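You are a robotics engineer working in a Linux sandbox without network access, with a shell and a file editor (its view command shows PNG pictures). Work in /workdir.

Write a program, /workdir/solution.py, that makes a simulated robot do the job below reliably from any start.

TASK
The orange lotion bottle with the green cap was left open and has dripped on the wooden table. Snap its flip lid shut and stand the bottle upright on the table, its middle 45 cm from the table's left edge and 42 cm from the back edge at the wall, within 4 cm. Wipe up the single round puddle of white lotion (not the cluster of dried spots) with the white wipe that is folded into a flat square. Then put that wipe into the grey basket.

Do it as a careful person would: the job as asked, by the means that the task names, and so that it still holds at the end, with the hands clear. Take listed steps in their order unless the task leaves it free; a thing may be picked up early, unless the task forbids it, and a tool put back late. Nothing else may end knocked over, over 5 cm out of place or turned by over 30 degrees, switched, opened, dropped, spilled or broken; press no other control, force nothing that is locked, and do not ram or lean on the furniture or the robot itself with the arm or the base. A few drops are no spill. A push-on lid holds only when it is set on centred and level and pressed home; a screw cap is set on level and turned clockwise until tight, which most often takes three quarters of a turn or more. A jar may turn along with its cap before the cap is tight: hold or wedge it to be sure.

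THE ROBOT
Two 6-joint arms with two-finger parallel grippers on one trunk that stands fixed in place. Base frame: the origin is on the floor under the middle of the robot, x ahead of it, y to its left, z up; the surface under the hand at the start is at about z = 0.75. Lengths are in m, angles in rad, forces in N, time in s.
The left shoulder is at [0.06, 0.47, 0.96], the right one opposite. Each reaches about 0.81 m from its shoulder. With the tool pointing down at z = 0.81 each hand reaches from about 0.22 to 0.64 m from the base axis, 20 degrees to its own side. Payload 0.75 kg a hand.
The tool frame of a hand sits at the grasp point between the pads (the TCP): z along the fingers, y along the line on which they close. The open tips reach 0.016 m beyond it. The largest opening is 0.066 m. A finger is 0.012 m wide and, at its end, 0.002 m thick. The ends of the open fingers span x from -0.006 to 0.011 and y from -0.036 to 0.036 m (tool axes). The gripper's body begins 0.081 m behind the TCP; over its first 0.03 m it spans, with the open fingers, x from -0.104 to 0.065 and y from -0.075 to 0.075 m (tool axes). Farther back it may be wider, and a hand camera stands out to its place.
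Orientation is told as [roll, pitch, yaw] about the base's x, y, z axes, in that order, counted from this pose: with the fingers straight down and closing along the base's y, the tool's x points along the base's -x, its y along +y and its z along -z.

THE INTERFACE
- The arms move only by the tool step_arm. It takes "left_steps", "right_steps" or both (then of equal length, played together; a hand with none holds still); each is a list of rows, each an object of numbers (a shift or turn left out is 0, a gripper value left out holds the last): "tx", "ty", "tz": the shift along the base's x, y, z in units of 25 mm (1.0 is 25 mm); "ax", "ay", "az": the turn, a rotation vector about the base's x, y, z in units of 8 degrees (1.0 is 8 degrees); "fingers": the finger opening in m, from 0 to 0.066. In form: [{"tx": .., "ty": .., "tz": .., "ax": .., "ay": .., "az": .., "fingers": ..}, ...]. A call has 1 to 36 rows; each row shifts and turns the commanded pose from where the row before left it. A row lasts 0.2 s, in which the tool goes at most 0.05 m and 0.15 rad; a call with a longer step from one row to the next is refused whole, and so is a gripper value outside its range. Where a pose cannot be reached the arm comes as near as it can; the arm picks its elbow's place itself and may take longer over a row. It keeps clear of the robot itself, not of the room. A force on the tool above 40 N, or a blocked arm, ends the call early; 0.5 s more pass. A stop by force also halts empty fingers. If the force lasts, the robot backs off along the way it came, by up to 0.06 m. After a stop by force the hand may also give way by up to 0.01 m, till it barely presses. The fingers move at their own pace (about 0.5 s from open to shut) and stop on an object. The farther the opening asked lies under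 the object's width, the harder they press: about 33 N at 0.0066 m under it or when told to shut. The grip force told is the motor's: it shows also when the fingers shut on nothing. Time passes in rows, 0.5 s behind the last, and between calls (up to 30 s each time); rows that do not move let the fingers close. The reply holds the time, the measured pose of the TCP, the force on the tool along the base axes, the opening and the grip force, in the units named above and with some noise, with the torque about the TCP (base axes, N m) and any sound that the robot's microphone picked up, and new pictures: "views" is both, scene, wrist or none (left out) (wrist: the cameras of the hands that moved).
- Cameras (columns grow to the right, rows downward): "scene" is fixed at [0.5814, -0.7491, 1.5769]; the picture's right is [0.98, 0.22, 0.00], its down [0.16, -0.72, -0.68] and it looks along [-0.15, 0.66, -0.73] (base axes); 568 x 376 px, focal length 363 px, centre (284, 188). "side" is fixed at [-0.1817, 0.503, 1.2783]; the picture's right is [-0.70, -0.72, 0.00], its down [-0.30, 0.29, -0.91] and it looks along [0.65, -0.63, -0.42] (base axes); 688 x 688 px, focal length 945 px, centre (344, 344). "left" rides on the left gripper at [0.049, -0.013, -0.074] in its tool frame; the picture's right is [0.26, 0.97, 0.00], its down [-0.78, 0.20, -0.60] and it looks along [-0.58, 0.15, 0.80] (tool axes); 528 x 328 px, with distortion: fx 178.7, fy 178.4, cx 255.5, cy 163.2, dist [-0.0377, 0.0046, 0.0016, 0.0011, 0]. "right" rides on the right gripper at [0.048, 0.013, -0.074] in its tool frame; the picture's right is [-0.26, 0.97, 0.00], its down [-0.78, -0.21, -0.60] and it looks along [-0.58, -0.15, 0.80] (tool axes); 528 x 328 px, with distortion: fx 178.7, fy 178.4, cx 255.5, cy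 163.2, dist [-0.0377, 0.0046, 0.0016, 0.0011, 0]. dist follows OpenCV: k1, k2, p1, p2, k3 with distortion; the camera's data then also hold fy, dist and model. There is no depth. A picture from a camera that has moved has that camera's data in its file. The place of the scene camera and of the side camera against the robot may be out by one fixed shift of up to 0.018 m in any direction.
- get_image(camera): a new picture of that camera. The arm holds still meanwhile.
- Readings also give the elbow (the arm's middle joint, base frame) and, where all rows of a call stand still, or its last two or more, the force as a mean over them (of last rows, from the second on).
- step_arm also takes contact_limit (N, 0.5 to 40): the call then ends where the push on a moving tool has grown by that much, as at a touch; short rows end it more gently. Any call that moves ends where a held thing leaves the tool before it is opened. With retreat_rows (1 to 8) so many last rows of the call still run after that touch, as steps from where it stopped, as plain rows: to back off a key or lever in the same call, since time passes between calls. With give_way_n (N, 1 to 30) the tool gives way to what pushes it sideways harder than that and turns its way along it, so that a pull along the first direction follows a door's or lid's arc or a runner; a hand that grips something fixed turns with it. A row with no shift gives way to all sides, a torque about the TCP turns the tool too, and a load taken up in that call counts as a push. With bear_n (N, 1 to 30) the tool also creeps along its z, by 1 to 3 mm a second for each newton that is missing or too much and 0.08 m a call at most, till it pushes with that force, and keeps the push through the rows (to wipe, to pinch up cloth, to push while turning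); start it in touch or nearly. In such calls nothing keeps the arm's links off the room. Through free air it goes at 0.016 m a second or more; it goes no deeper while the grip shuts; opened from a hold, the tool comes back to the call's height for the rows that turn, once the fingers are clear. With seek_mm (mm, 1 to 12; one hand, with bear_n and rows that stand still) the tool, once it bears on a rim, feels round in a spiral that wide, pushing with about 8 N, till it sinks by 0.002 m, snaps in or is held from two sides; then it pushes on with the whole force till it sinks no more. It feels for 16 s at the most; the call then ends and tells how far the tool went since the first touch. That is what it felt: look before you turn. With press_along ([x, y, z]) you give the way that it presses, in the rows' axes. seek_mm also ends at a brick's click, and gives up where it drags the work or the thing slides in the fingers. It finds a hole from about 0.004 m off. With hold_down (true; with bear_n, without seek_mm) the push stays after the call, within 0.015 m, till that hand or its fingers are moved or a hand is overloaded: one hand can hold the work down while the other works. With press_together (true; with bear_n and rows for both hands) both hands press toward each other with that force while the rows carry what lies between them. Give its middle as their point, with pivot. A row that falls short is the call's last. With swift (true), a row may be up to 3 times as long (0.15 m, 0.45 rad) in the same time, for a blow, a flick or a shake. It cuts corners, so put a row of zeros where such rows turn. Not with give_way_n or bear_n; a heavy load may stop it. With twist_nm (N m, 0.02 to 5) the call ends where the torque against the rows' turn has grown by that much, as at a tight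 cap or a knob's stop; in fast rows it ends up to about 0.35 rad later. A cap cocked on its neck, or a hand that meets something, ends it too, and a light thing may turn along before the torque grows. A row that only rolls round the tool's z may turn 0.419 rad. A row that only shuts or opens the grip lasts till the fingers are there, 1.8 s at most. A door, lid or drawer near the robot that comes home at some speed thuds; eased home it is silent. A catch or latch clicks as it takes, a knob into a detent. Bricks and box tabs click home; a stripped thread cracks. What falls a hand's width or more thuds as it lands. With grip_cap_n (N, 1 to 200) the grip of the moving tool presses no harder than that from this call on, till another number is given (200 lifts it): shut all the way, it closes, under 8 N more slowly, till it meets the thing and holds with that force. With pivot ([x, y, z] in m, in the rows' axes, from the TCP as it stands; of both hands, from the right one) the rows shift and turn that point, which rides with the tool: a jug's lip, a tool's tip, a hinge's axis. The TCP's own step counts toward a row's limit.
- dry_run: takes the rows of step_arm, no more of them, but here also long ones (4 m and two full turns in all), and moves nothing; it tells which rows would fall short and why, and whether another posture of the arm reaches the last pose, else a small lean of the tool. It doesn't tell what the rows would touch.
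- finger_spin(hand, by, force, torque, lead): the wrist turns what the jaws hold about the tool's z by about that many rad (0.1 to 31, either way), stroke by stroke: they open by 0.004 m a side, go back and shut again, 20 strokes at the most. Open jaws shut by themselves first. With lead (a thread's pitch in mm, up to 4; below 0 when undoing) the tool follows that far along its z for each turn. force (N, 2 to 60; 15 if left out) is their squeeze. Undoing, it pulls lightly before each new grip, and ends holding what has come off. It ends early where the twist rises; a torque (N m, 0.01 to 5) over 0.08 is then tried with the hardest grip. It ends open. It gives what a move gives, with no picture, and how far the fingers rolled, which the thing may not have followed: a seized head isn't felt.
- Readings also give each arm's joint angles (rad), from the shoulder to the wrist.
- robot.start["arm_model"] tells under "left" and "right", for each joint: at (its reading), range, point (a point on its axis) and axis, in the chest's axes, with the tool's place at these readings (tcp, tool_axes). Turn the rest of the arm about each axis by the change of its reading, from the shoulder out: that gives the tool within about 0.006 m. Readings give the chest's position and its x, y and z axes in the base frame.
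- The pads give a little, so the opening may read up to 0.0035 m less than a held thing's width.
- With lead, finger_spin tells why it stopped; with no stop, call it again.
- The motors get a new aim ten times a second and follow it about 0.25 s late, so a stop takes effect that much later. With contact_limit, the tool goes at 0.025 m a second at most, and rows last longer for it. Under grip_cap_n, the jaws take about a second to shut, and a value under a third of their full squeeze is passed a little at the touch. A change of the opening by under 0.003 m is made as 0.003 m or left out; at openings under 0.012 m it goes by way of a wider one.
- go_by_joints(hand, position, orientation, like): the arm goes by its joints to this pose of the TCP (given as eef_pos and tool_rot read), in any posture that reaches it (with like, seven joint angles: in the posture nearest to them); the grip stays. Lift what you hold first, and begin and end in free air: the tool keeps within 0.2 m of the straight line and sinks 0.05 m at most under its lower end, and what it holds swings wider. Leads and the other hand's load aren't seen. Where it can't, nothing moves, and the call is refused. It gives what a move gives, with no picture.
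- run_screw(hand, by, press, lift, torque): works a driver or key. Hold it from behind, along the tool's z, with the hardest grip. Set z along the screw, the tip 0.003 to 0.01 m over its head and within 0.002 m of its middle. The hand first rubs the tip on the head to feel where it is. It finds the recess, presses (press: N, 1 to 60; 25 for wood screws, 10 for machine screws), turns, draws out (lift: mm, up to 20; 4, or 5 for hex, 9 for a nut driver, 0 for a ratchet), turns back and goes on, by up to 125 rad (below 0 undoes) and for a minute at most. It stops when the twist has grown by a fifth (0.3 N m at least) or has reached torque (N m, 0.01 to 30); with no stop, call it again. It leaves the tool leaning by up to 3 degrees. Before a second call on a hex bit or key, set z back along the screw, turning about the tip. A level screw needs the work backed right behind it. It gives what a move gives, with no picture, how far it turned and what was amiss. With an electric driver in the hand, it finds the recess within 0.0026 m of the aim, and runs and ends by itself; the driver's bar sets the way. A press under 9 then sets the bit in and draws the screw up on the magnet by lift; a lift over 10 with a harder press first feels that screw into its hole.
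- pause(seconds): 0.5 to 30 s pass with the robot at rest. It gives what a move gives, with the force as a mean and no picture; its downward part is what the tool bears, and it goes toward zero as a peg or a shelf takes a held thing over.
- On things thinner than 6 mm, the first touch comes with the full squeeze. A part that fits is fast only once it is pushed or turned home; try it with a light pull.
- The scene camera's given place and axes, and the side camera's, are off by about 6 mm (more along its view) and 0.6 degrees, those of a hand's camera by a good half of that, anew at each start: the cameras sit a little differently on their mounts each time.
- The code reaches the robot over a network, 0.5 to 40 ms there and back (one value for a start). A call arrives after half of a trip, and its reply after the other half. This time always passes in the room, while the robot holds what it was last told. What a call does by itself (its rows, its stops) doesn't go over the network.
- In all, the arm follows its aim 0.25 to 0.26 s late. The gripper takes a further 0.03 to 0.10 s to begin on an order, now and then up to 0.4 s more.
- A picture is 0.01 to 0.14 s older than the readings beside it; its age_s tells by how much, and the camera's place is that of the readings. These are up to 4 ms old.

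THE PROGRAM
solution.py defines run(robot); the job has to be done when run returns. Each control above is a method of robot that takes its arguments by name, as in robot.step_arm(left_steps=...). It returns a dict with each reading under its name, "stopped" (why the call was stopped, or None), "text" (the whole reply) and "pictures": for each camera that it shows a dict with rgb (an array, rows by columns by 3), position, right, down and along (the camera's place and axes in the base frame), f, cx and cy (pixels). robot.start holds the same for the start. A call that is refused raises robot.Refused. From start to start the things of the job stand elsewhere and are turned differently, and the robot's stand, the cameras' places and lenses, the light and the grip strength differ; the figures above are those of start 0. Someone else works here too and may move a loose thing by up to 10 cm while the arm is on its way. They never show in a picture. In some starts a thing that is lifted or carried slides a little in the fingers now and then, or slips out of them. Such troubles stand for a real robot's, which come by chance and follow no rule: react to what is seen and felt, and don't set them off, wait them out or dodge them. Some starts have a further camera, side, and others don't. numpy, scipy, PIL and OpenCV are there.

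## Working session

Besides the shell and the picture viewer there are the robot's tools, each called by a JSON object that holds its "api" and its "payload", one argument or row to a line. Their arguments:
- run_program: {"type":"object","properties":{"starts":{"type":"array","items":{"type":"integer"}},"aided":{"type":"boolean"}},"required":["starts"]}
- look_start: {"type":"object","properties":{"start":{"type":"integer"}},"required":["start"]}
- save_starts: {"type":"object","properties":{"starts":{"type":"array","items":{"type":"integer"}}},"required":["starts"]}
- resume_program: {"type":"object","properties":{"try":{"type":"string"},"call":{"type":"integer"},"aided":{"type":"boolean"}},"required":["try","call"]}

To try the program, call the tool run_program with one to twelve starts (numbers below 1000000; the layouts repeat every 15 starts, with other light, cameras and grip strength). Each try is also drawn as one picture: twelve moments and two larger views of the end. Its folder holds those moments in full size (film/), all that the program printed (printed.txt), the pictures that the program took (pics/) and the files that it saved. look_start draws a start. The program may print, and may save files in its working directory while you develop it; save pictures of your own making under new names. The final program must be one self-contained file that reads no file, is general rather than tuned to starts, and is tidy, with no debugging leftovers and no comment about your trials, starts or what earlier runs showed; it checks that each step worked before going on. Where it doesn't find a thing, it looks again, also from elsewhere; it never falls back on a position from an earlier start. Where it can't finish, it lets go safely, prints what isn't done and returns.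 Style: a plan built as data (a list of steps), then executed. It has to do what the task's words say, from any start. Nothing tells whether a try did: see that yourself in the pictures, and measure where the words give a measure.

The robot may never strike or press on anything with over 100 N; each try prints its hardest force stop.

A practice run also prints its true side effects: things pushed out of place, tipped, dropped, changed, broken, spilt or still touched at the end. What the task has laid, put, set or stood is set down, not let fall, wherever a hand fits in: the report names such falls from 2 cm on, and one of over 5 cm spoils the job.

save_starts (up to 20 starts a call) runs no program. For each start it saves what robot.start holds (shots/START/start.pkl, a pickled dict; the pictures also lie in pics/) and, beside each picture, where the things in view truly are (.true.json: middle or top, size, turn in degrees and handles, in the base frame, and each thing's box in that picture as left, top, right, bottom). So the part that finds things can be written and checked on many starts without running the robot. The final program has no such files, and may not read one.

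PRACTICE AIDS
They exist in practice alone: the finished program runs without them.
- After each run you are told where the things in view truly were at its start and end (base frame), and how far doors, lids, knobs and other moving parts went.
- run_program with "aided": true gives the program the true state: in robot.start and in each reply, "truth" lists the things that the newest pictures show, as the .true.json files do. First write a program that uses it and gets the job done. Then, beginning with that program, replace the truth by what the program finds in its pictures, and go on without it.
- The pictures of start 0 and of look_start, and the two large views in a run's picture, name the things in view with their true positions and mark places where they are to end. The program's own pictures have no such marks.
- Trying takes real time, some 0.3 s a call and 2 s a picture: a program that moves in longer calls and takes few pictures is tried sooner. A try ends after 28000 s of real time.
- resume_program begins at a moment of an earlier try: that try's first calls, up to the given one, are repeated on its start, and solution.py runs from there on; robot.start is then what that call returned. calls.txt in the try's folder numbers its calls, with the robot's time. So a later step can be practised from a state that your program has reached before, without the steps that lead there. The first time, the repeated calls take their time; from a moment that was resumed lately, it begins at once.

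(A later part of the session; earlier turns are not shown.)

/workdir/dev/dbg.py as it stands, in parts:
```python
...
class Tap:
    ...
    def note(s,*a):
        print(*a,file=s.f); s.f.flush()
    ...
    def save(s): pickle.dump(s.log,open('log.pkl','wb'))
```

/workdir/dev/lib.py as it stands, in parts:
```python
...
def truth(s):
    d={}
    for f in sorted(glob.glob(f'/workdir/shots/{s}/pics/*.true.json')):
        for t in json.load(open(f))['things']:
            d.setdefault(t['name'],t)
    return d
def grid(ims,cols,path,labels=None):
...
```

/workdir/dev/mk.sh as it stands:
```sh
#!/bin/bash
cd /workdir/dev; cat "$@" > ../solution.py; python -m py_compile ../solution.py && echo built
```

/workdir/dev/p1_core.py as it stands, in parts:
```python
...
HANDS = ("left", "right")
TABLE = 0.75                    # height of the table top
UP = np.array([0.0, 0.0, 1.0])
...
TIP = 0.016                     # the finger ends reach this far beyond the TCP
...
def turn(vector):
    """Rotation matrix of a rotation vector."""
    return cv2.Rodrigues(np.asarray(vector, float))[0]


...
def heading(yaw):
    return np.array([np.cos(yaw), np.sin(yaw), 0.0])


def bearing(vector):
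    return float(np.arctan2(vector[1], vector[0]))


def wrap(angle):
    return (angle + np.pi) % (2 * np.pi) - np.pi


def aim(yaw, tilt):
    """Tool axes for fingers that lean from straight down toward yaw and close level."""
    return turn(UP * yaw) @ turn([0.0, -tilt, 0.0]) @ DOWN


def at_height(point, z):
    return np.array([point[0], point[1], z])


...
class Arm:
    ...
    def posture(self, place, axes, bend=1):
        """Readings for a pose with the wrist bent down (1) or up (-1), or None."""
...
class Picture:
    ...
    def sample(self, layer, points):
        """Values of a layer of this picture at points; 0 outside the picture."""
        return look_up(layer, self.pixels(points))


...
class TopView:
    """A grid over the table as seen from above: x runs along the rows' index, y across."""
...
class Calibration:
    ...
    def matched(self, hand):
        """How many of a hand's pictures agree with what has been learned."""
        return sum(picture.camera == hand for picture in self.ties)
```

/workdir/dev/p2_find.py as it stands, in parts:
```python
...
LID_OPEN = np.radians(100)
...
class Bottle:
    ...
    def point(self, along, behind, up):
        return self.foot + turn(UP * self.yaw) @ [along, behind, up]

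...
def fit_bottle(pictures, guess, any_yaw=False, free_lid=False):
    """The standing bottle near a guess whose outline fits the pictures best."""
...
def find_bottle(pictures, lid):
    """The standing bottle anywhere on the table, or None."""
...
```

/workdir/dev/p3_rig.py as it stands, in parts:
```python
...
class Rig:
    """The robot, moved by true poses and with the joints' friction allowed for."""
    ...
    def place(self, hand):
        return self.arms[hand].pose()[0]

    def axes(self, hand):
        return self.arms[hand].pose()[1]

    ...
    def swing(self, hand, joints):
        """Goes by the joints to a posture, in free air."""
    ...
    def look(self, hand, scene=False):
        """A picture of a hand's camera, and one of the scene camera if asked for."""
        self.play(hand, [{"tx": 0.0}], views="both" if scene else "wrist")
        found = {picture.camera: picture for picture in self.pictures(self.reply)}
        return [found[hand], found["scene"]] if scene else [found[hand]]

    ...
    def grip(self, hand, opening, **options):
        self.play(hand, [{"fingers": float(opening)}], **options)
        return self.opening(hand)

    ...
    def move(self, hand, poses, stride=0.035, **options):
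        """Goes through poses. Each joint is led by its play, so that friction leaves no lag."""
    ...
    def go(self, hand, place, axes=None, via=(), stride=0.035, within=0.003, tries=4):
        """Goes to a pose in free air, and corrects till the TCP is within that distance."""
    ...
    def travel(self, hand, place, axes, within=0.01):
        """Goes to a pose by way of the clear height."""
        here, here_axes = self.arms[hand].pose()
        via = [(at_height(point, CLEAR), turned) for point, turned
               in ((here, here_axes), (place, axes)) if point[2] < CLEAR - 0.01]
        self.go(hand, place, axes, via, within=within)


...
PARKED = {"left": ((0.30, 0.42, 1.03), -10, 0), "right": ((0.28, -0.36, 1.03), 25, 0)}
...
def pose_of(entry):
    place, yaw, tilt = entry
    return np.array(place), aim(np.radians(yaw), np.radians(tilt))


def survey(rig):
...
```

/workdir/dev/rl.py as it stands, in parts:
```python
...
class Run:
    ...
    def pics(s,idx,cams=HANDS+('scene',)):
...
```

View /workdir/view/a.png

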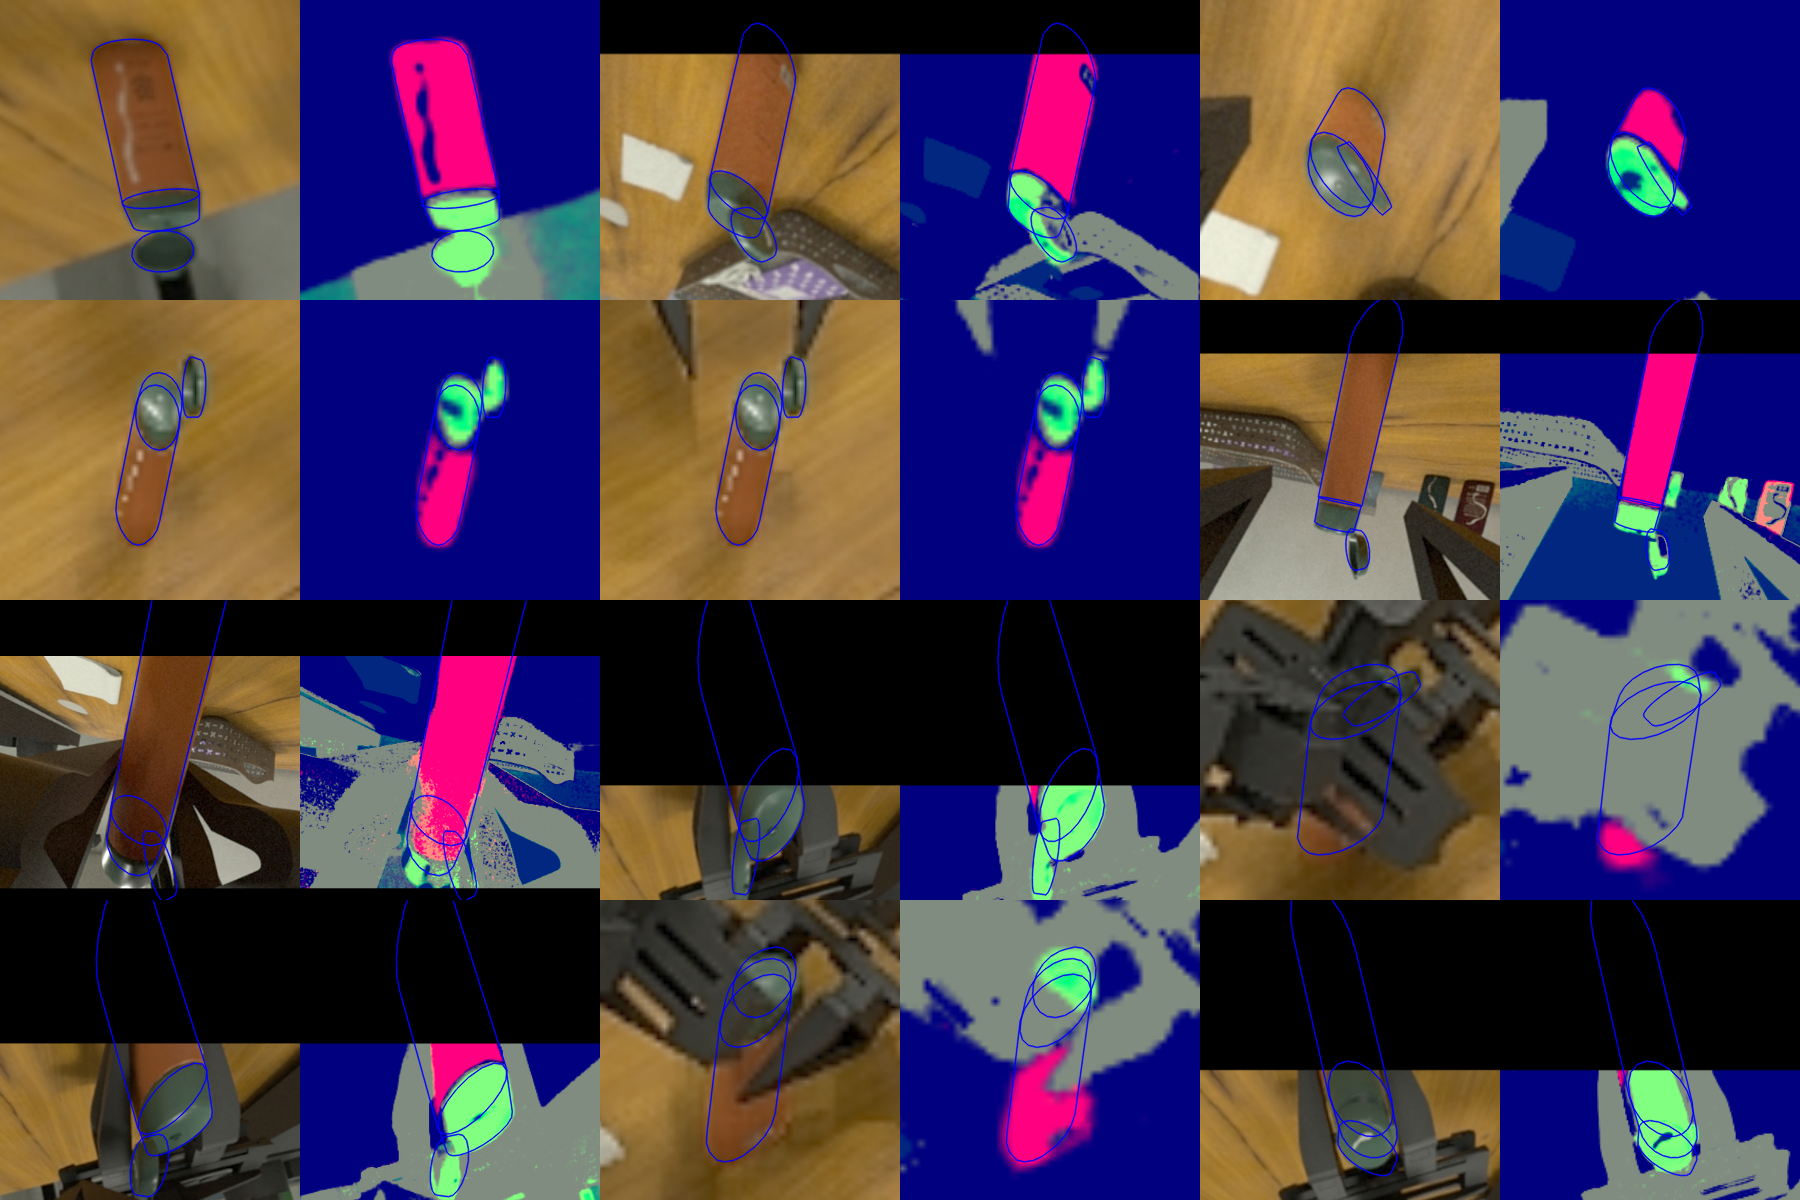

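```bash
cd /workdir/dev; cat > x3.py <<'E'
def run(robot):
    tap=Tap(robot); rig=Rig(tap); tap.rig=rig
    try: main(rig,tap)
    finally: tap.save()
def main(rig,tap):
    P=survey(rig); cal=rig.calibration; z=cal.errors; rad=np.radians
    tap.note('cal',[cal.matched(h) for h in HANDS],np.degrees(z[6:12]),z[3:6])
    L,R='left','right'; arm=rig.arms[L]
    def bt(b=None):
        t=tap.truth['hand lotion bottle']; l=tap.truth['hand lotion flip lid']; tap.note('   bottle',t['centre'],t['yaw'],t['tilt'],'lid',l['now'],'' if b is None else (b.foot,round(np.degrees(b.yaw)),round(np.degrees(b.lid)),round(float(b.match),2)))
    b=find_bottle(P,LID_OPEN); bt(b); ty=tap.truth['wooden table']['top'][1]
    rad0=bearing(b.foot-arm.shoulder); flip=0 if abs(wrap(b.yaw-rad0))<np.pi/2 else np.pi; yaw=wrap(b.yaw+flip)
    T=rad(60); A=aim(yaw,T); g=b.point(0,0,0.085); pre=g-0.07*A[:,2]
    q=arm.posture(at_height(pre,1.02),A,-1)
    rig.swing(L,q)
    rig.go(L,pre,A); b=fit_bottle(rig.look(L,scene=True),b); bt(b); g=b.point(0,0,0.085)
    for d in(0.045,0.02,0): rig.go(L,g-d*A[:,2],A,stride=0.01,within=0.004 if d else 0.002)
    rig.grip(L,0.0,grip_cap_n=15)
    rig.go(L,g+0.02*UP,A,stride=0.006,within=0.005)
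    w=np.array([0.33,ty+0.19,0.835]); yw=rad(-100); B=aim(yw,T)
    rig.go(L,w+0.02*UP,B,stride=0.015)
    rig.go(L,w+0.006*UP,B,stride=0.004); rig.go(L,w-0.001*UP,B,stride=0.003,tries=2,within=0.002)
    b=Bottle(at_height(rig.place(L),TABLE),wrap(yw+flip),LID_OPEN); rig.look(L,scene=True); bt(b)
    C=aim(yw+np.pi,rad(45)); low=np.array([0.007,0,TIP])
    def at(be,z): return b.point(0,be,z)-C@low
    def tip(): 
        t=(rig.place(R)+rig.axes(R)@low-b.foot)@turn(UP*b.yaw); tap.note('      tip',(t*1000).round(1)); return t
    rig.grip(R,0.0)
    rig.travel(R,at(0.02,0.165)-0.04*heading(yw+np.pi),C); P=rig.look(R)
    rig.go(R,at(0.045,0.145),C,stride=0.01,within=0.002); P+=rig.look(R); b2=fit_bottle(P,b); bt(b2); b.foot=b2.foot
    for be,z in((0.032,0.144),(0.02,0.144),(0.008,0.144),(-0.002,0.141),(-0.008,0.140)):
        rig.go(R,at(be,z),C,stride=0.005,tries=2); tip()
    rig.look(R); bt()
    for k in range(10):
        t=tip(); rig.move(R,[(at(-0.008,t[2]-0.003),C)],stride=0.002)
        if 'click' in rig.heard: break
    tip(); rig.look(R); bt()
    rig.go(R,rig.place(R)+0.03*UP,C,within=0.01); rig.go(R,at(0,0.16)-0.05*heading(yw+np.pi),C,within=0.01)
    C2=aim(yw+np.pi,rad(65)); rig.go(R,b.point(0,0,0.135)-0.065*heading(yw+np.pi),C2,within=0.01)
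    b.lid=0.1; bt(fit_bottle(rig.look(R),b,free_lid=True))
    rig.travel(R,*pose_of(PARKED[R]))
    rig.go(L,w+0.02*UP,B,stride=0.006,within=0.005)
    goal=np.array([0.58,ty+0.18,0.835]); B=aim(bearing(goal-arm.shoulder)-rad(20),T)
    rig.go(L,goal+0.02*UP,B,stride=0.015)
    rig.go(L,goal+0.006*UP,B,stride=0.004); rig.go(L,goal-0.001*UP,B,stride=0.003,tries=2,within=0.002)
    b=Bottle(at_height(rig.place(L),TABLE),wrap(bearing(B[:,2])+flip),0.1)
    rig.grip(L,0.05); rig.go(L,goal-0.07*B[:,2],B,stride=0.01,within=0.01); bt(fit_bottle(rig.look(L,scene=True),b,free_lid=True))
E
./mk.sh p1_core.py p2_find.py p3_rig.py dbg.py x3.py
```

```text
built
```

{"api": "run_program", "payload": {
  "starts": [9,13],
  "aided": true
}}

```text
start 9: the program ran to its end; ended at 110 s after 77 calls; force stops 0; side effects: none; picture: runs/009_start9/film.png
truly, at the start (base frame, m): hand lotion flip lid middle [0.425, 0.15, 0.891], turned to 100.0 degrees (shut 0.0, open 150.0); hand lotion bottle middle [0.414, 0.133, 0.809], turned -34.0 degrees; wooden table top [0.498, -0.13, 0.75], turned -90.0 degrees; folded wet wipe middle [0.339, -0.038, 0.752], its own corners [[0.306, 0.0, 0.75], [0.305, 0.0, 0.75], [0.306, -0.001, 0.751], [0.307, 0.0, 0.751]], 27% lying open; plastic basket middle [0.565, -0.202, 0.788], turned -17.0 degrees; hand lotion cap middle [0.414, 0.133, 0.868], turned -34.0 degrees; crumpled wet wipe middle [0.478, -0.258, 0.762], its own corners [[0.422, -0.31, 0.779], [0.503, -0.301, 0.753], [0.539, -0.239, 0.771], [0.444, -0.221, 0.753]], 53% lying open; pack of wet wipes middle [0.602, -0.248, 0.759]; fresh wet wipe middle [0.601, -0.248, 0.76], its own corners [[0.561, -0.314, 0.76], [0.597, -0.325, 0.76], [0.64, -0.181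, 0.76], [0.605, -0.171, 0.76]], 67% lying open; elbow rub flip lid middle [0.751, 0.171, 0.893], turned to -0.0 degrees (shut 0.0, open 150.0); night lotion flip lid middle [0.755, 0.249, 0.893], turned to -0.0 degrees (shut 0.0, open 150.0); elbow rub cap middle [0.751, 0.171, 0.88], turned -94.0 degrees; night lotion cap middle [0.755, 0.25, 0.88], turned -86.0 degrees
truly, at the end (base frame, m): hand lotion flip lid middle [0.588, 0.04, 0.88], turned to -0.0 degrees (shut 0.0, open 150.0); hand lotion bottle middle [0.588, 0.04, 0.809], turned -57.0 degrees; wooden table top [0.498, -0.13, 0.75], turned -90.0 degrees; folded wet wipe middle [0.339, -0.038, 0.752], its own corners [[0.306, 0.0, 0.75], [0.305, 0.0, 0.75], [0.306, -0.001, 0.751], [0.307, 0.0, 0.751]], 27% lying open; plastic basket middle [0.565, -0.202, 0.788], turned -17.0 degrees; hand lotion cap middle [0.588, 0.04, 0.868], turned -57.0 degrees; elbow rub cap middle [0.751, 0.171, 0.88], turned -94.0 degrees; elbow rub flip lid middle [0.751, 0.171, 0.893], turned to -0.0 degrees (shut 0.0, open 150.0); elbow rub bottle middle [0.751, 0.171, 0.815], turned -94.0 degrees; foot talc flip lid middle [0.774, 0.016, 0.862], turned to -0.0 degrees (shut 0.0, open 150.0); foot talc cap middle [0.774, 0.016, 0.849], turned -93.0 degrees; foot talc bottle middle [0.774, 0.016, 0.8], turned -93.0 degrees; night lotion cap middle [0.755, 0.25, 0.88], turned -86.0 degrees; night lotion flip lid middle [0.755, 0.249, 0.893], turned to -0.0 degrees (shut 0.0, open 150.0); night lotion bottle middle [0.755, 0.25, 0.815], turned -86.0 degrees; pack of wet wipes middle [0.602, -0.248, 0.759]
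truly, parts that move: hand lotion flip lid turns from 0 (shut) to 150 (open) degrees: 100 at the start, -0 to 100.1 on the way, -0 at the end; elbow rub flip lid turns from 0 (shut) to 150 (open) degrees: -0 at the start, -0 to -0 on the way, -0 at the end; night lotion flip lid turns from 0 (shut) to 150 (open) degrees: -0 at the start, -0 to -0 on the way, -0 at the end; foot talc flip lid turns from 0 (shut) to 150 (open) degrees: -0 at the start, -0 to -0 on the way, -0 at the end

start 13: the program ran to its end; ended at 113 s after 74 calls; force stops 0; side effects: none; picture: runs/009_start13/film.png
truly, at the start (base frame, m): hand lotion flip lid middle [0.388, 0.203, 0.891], turned to 100.0 degrees (shut 0.0, open 150.0); hand lotion bottle middle [0.368, 0.2, 0.809], turned -82.0 degrees; wooden table top [0.497, -0.08, 0.75], turned -90.0 degrees; folded wet wipe middle [0.339, 0.012, 0.752], its own corners [[0.306, 0.05, 0.75], [0.305, 0.05, 0.75], [0.306, 0.049, 0.751], [0.307, 0.049, 0.751]], 27% lying open; plastic basket middle [0.687, -0.125, 0.788], turned 93.0 degrees; hand lotion cap middle [0.368, 0.2, 0.868], turned -82.0 degrees; pack of wet wipes middle [0.718, -0.075, 0.759]; fresh wet wipe middle [0.718, -0.076, 0.76], its own corners [[0.794, -0.091, 0.76], [0.792, -0.053, 0.76], [0.642, -0.061, 0.76], [0.644, -0.099, 0.76]], 66% lying open
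truly, at the end (base frame, m): hand lotion flip lid middle [0.576, 0.097, 0.88], turned to -0.0 degrees (shut 0.0, open 150.0); hand lotion bottle middle [0.577, 0.097, 0.809], turned -57.0 degrees; wooden table top [0.497, -0.08, 0.75], turned -90.0 degrees; folded wet wipe middle [0.339, 0.012, 0.752], its own corners [[0.306, 0.05, 0.75], [0.305, 0.05, 0.75], [0.306, 0.049, 0.751], [0.307, 0.049, 0.751]], 27% lying open; plastic basket middle [0.687, -0.125, 0.788], turned 93.0 degrees; hand lotion cap middle [0.577, 0.097, 0.868], turned -57.0 degrees; elbow rub cap middle [0.751, 0.221, 0.88], turned -94.0 degrees; elbow rub flip lid middle [0.751, 0.221, 0.893], turned to -0.0 degrees (shut 0.0, open 150.0); elbow rub bottle middle [0.751, 0.221, 0.815], turned -94.0 degrees; foot talc flip lid middle [0.774, 0.066, 0.862], turned to -0.0 degrees (shut 0.0, open 150.0); foot talc cap middle [0.775, 0.066, 0.849], turned -93.0 degrees; foot talc bottle middle [0.775, 0.066, 0.8], turned -93.0 degrees; night lotion cap middle [0.755, 0.299, 0.88], turned -86.0 degrees; night lotion flip lid middle [0.755, 0.299, 0.893], turned to -0.0 degrees (shut 0.0, open 150.0); night lotion bottle middle [0.755, 0.299, 0.815], turned -86.0 degrees; fresh wet wipe middle [0.718, -0.076, 0.76], its own corners [[0.794, -0.091, 0.76], [0.792, -0.053, 0.76], [0.642, -0.061, 0.76], [0.644, -0.099, 0.76]], 66% lying open
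truly, parts that move: hand lotion flip lid turns from 0 (shut) to 150 (open) degrees: 100 at the start, -0 to 100 on the way, -0 at the end; spray bottle trigger turns from 0 (shut) to 20 (open) degrees: -0 at the start, -0 to -0 on the way, -0 at the end; elbow rub flip lid turns from 0 (shut) to 150 (open) degrees: -0 at the start, -0 to -0 on the way, -0 at the end; night lotion flip lid turns from 0 (shut) to 150 (open) degrees: -0 at the start, -0 to -0 on the way, -0 at the end; foot talc flip lid turns from 0 (shut) to 150 (open) degrees: -0 at the start, -0 to -0 on the way, -0 at the end
```

```bash
cd /workdir/dev; for s in 9 13; do grep -E "^   |^cal|heard|stop" ../runs/009_start$s/dbg.txt | cut -c1-200; done; grep -A14 "lid [12][0-9]\.[0-9] $" ../runs/009_start9/dbg.txt | grep " r " | cut -c1-150
```

```text
cal [7, 6] [-0.419  -0.2908  0.6691 -2.6273  2.8259 -2.1329] [0.0006 0.0123 0.0164]
   bottle [0.414, 0.133, 0.809] -34.0 0 lid 100.0 (array([0.4074, 0.142 , 0.75  ]), -39, 100, 0.75)
   bottle [0.414, 0.133, 0.809] -34.0 0 lid 100.0 (array([0.4101, 0.1405, 0.75  ]), -35, 100, 0.73)
   bottle [0.337, 0.055, 0.811] -99.0 1 lid 100.0 (array([0.3297, 0.0593, 0.75  ]), -100, 100, 0.0)
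   bottle [0.339, 0.054, 0.812] -99.0 1 lid 100.1 (array([0.3329, 0.0649, 0.75  ]), -90, 100, 0.87)
      tip [  0.1  33.9 144.2]
      tip [  0.8  20.1 142.3]
      tip [ -0.7   6.7 144.5]
      tip [ -1.5  -3.3 143.2]
      tip [  0.7  -9.2 139.7]
   bottle [0.339, 0.054, 0.81] -99.0 3 lid 10.0 
      tip [  0.5  -9.3 140.4]
      tip [ -0.3  -8.8 141.5]
      tip [ -0.   -9.3 139.8]
      tip [ -0.5  -5.4 139.1]
      tip [ -0.2  -5.9 138.2]
60 r t=88 n=2 [322.2  59.5 900.3] tilt 44.6 yaw 80.4 roll 0.1 q [ 41.  24. -55.] F [-6.6, -11.1, 3.7] w 0.0 25.2  ['heard: click']
      tip [  1.   -9.6 134. ]
   bottle [0.339, 0.054, 0.81] -99.0 2 lid -0.0 
   bottle [0.339, 0.054, 0.81] -99.0 2 lid -0.0 (array([0.34  , 0.0731, 0.75  ]), -89, 0, 0.9)
   bottle [0.588, 0.04, 0.809] -57.0 0 lid -0.0 (array([0.5843, 0.0494, 0.75  ]), -53, 8, 0.77)
cal [7, 6] [-0.3494  0.9044 -0.7903 -0.0738  1.0212 -1.0604] [-0.0099  0.0029  0.0009]
   bottle [0.368, 0.2, 0.809] -82.0 0 lid 100.0 (array([0.3688, 0.2015, 0.75  ]), -82, 100, 0.75)
   bottle [0.368, 0.2, 0.809] -82.0 0 lid 100.0 (array([0.3705, 0.2025, 0.75  ]), -82, 100, 0.81)
   bottle [0.327, 0.109, 0.81] -100.0 2 lid 100.0 (array([0.3299, 0.1097, 0.75  ]), -100, 100, 0.0)
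   bottle [0.327, 0.109, 0.81] -100.0 2 lid 100.0 (array([0.3274, 0.1103, 0.75  ]), -99, 100, 0.72)
      tip [  0.9  31.8 141.6]
      tip [ -1.   20.8 146.6]
      tip [ -0.4   6.7 143.9]
      tip [  0.1  -3.7 140.3]
      tip [ -0.7 -10.2 141.1]
   bottle [0.327, 0.109, 0.81] -100.0 1 lid 10.0 
      tip [ -0.8 -10.3 141.2]
      tip [  0.2 -11.2 138.2]
      tip [  0.7  -8.5 138.4]
      tip [ -0.   -6.5 139.8]
      tip [ -0.3  -8.2 138.6]
      tip [ -1.   -8.2 138. ]
58 r t=90 n=2 [318.1 104.  899.2] tilt 44.5 yaw 79.6 roll -0.0 q [ 30.  25. -40.] F [-0.3, -2.2, 4.6] w 0.0 25.8  ['heard: click']
      tip [  1.6  -8.  132.9]
   bottle [0.327, 0.109, 0.81] -100.0 1 lid -0.0 
   bottle [0.327, 0.109, 0.81] -100.0 1 lid -0.0 (array([0.3287, 0.1154, 0.75  ]), -106, 2, 0.87)
   bottle [0.577, 0.097, 0.809] -57.0 0 lid -0.0 (array([0.5772, 0.1007, 0.75  ]), -60, 0, 0.87)
56 r t=84 n=2 [323.1  60.4 907.7] tilt 45.4 yaw 80.4 roll -0.4 q [ 41.  24. -56.] F [-7.8, -10.2, 1.0] w 0.0 25.3  
57 r t=85 n=2 [322.7  60.3 906. ] tilt 45.2 yaw 80.1 roll 0.1 q [ 41.  24. -55.] F [-10.5, -14.3, 0.9] w 0.0 25.7  
58 r t=86 n=2 [326.5  59.9 905.3] tilt 45.4 yaw 79.8 roll -0.2 q [ 41.  23. -56.] F [-7.4, -11.8, 2.7] w 0.0 25.7  
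59 r t=87 n=2 [326.   59.8 904.4] tilt 45.4 yaw 79.6 roll -0.2 q [ 41.  23. -56.] F [6.0, 6.3, 6.4] w 0.0 25.3  
60 r t=88 n=2 [322.2  59.5 900.3] tilt 44.6 yaw 80.4 roll 0.1 q [ 41.  24. -55.] F [-6.6, -11.1, 3.7] w 0.0 25.2  ['heard: click']
61 r t=88 n=1 [321.3  59.9 900.2] tilt 44.5 yaw 80.5 roll 0.0 q [ 40.  24. -55.] F [-5.4, -9.7, 3.2] w 0.0 25.4 {'views': 'wrist'} 
62 r t=89 n=1 [319.5  59.2 920.1] tilt 43.8 yaw 80.1 roll 0.7 q [ 34.  27. -48.] F [-0.8, -1.2, -8.4] w 0.0 25.6  
```

```bash
cd /workdir/dev; cat > m1.py <<'E'
from rl import *
ims=[]
for name in('009_start9','009_start13'):
    R=Run(name); P=R.pics(range(24))
    for z in(0.752,0.82):
        V=TopView((0.1,-0.8),(1.1,0.65),0.003,z)
        wood=np.array([p.sample(p.wood.astype(np.float32),V.points) for p in P])
        w=np.array([p.sample(np.ones_like(p.light),V.points)*(p.sample(p.light,V.points)>35)/((V.points-p.place)**2).sum(-1)**2 for p in P])
        rgb=np.array([np.dstack([p.sample(p.rgb[...,k].astype(np.float32),V.points) for k in range(3)]) for p in P])
        im=((rgb*w[...,None]).sum(0)/np.maximum(w.sum(0),1e-6)[...,None]).astype(np.uint8)
        if z<0.8: ims.append(im[::-1,::-1])
        ims.append(np.clip(wood.sum(0)*60,0,255).astype(np.uint8)[::-1,::-1])
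grid(ims,3,'../view/a.png')
# platform: front edge foot and top from wood limits in views from different sides
for name in('009_start9','009_start13'):
    R=Run(name)
    for p in R.pics(range(24)):
        xs=np.arange(0.05,0.3,0.001); out=[]
        for y in(-0.25,-0.1,0.05,0.2,0.35):
            pts=np.c_[xs,np.full_like(xs,y),np.full_like(xs,0.75)]; w=p.sample(p.wood.astype(np.float32),pts)>0.5; v=p.sample(np.ones_like(p.light),pts)>0.5
            if w[-20:].all() and not w.all():
                k=np.nonzero(~w)[0][-1]
                if v[k-5]: out.append(round(xs[k],3))
        if out: print(name,p.i,p.camera,p.place.round(2),out)
E
python m1.py
```

```text
009_start9 0 scene [ 0.86 -0.38  1.69] [np.float64(0.155), np.float64(0.155), np.float64(0.172), np.float64(0.147), np.float64(0.143)]
009_start9 0 left [0.32 0.22 1.13] [np.float64(0.273)]
009_start9 2 right [ 0.26 -0.12  1.07] [np.float64(0.164)]
009_start9 4 right [ 0.31 -0.23  1.01] [np.float64(0.154), np.float64(0.153)]
009_start9 10 right [ 0.23 -0.36  1.11] [np.float64(0.169), np.float64(0.166)]
009_start9 12 left [0.28 0.31 1.04] [np.float64(0.164)]
009_start9 14 left [0.37 0.35 0.99] [np.float64(0.161), np.float64(0.154)]
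009_start9 16 left [0.4  0.25 1.09] [np.float64(0.237), np.float64(0.155)]
009_start9 23 scene [ 0.86 -0.38  1.69] [np.float64(0.155), np.float64(0.154), np.float64(0.15), np.float64(0.147), np.float64(0.143)]
009_start13 0 scene [0.86 0.66 1.4 ] [np.float64(0.153), np.float64(0.263), np.float64(0.155), np.float64(0.153)]
009_start13 0 left [0.25 0.17 1.2 ] [np.float64(0.205)]
009_start13 4 right [ 0.3  -0.24  1.01] [np.float64(0.162), np.float64(0.164)]
009_start13 10 right [ 0.23 -0.37  1.11] [np.float64(0.174), np.float64(0.173)]
009_start13 12 left [0.27 0.31 1.05] [np.float64(0.171)]
009_start13 14 left [0.37 0.37 0.99] [np.float64(0.16)]
009_start13 16 left [0.4  0.25 1.1 ] [np.float64(0.165), np.float64(0.166)]
009_start13 23 scene [0.86 0.66 1.4 ] [np.float64(0.153), np.float64(0.26), np.float64(0.155), np.float64(0.153)]
```

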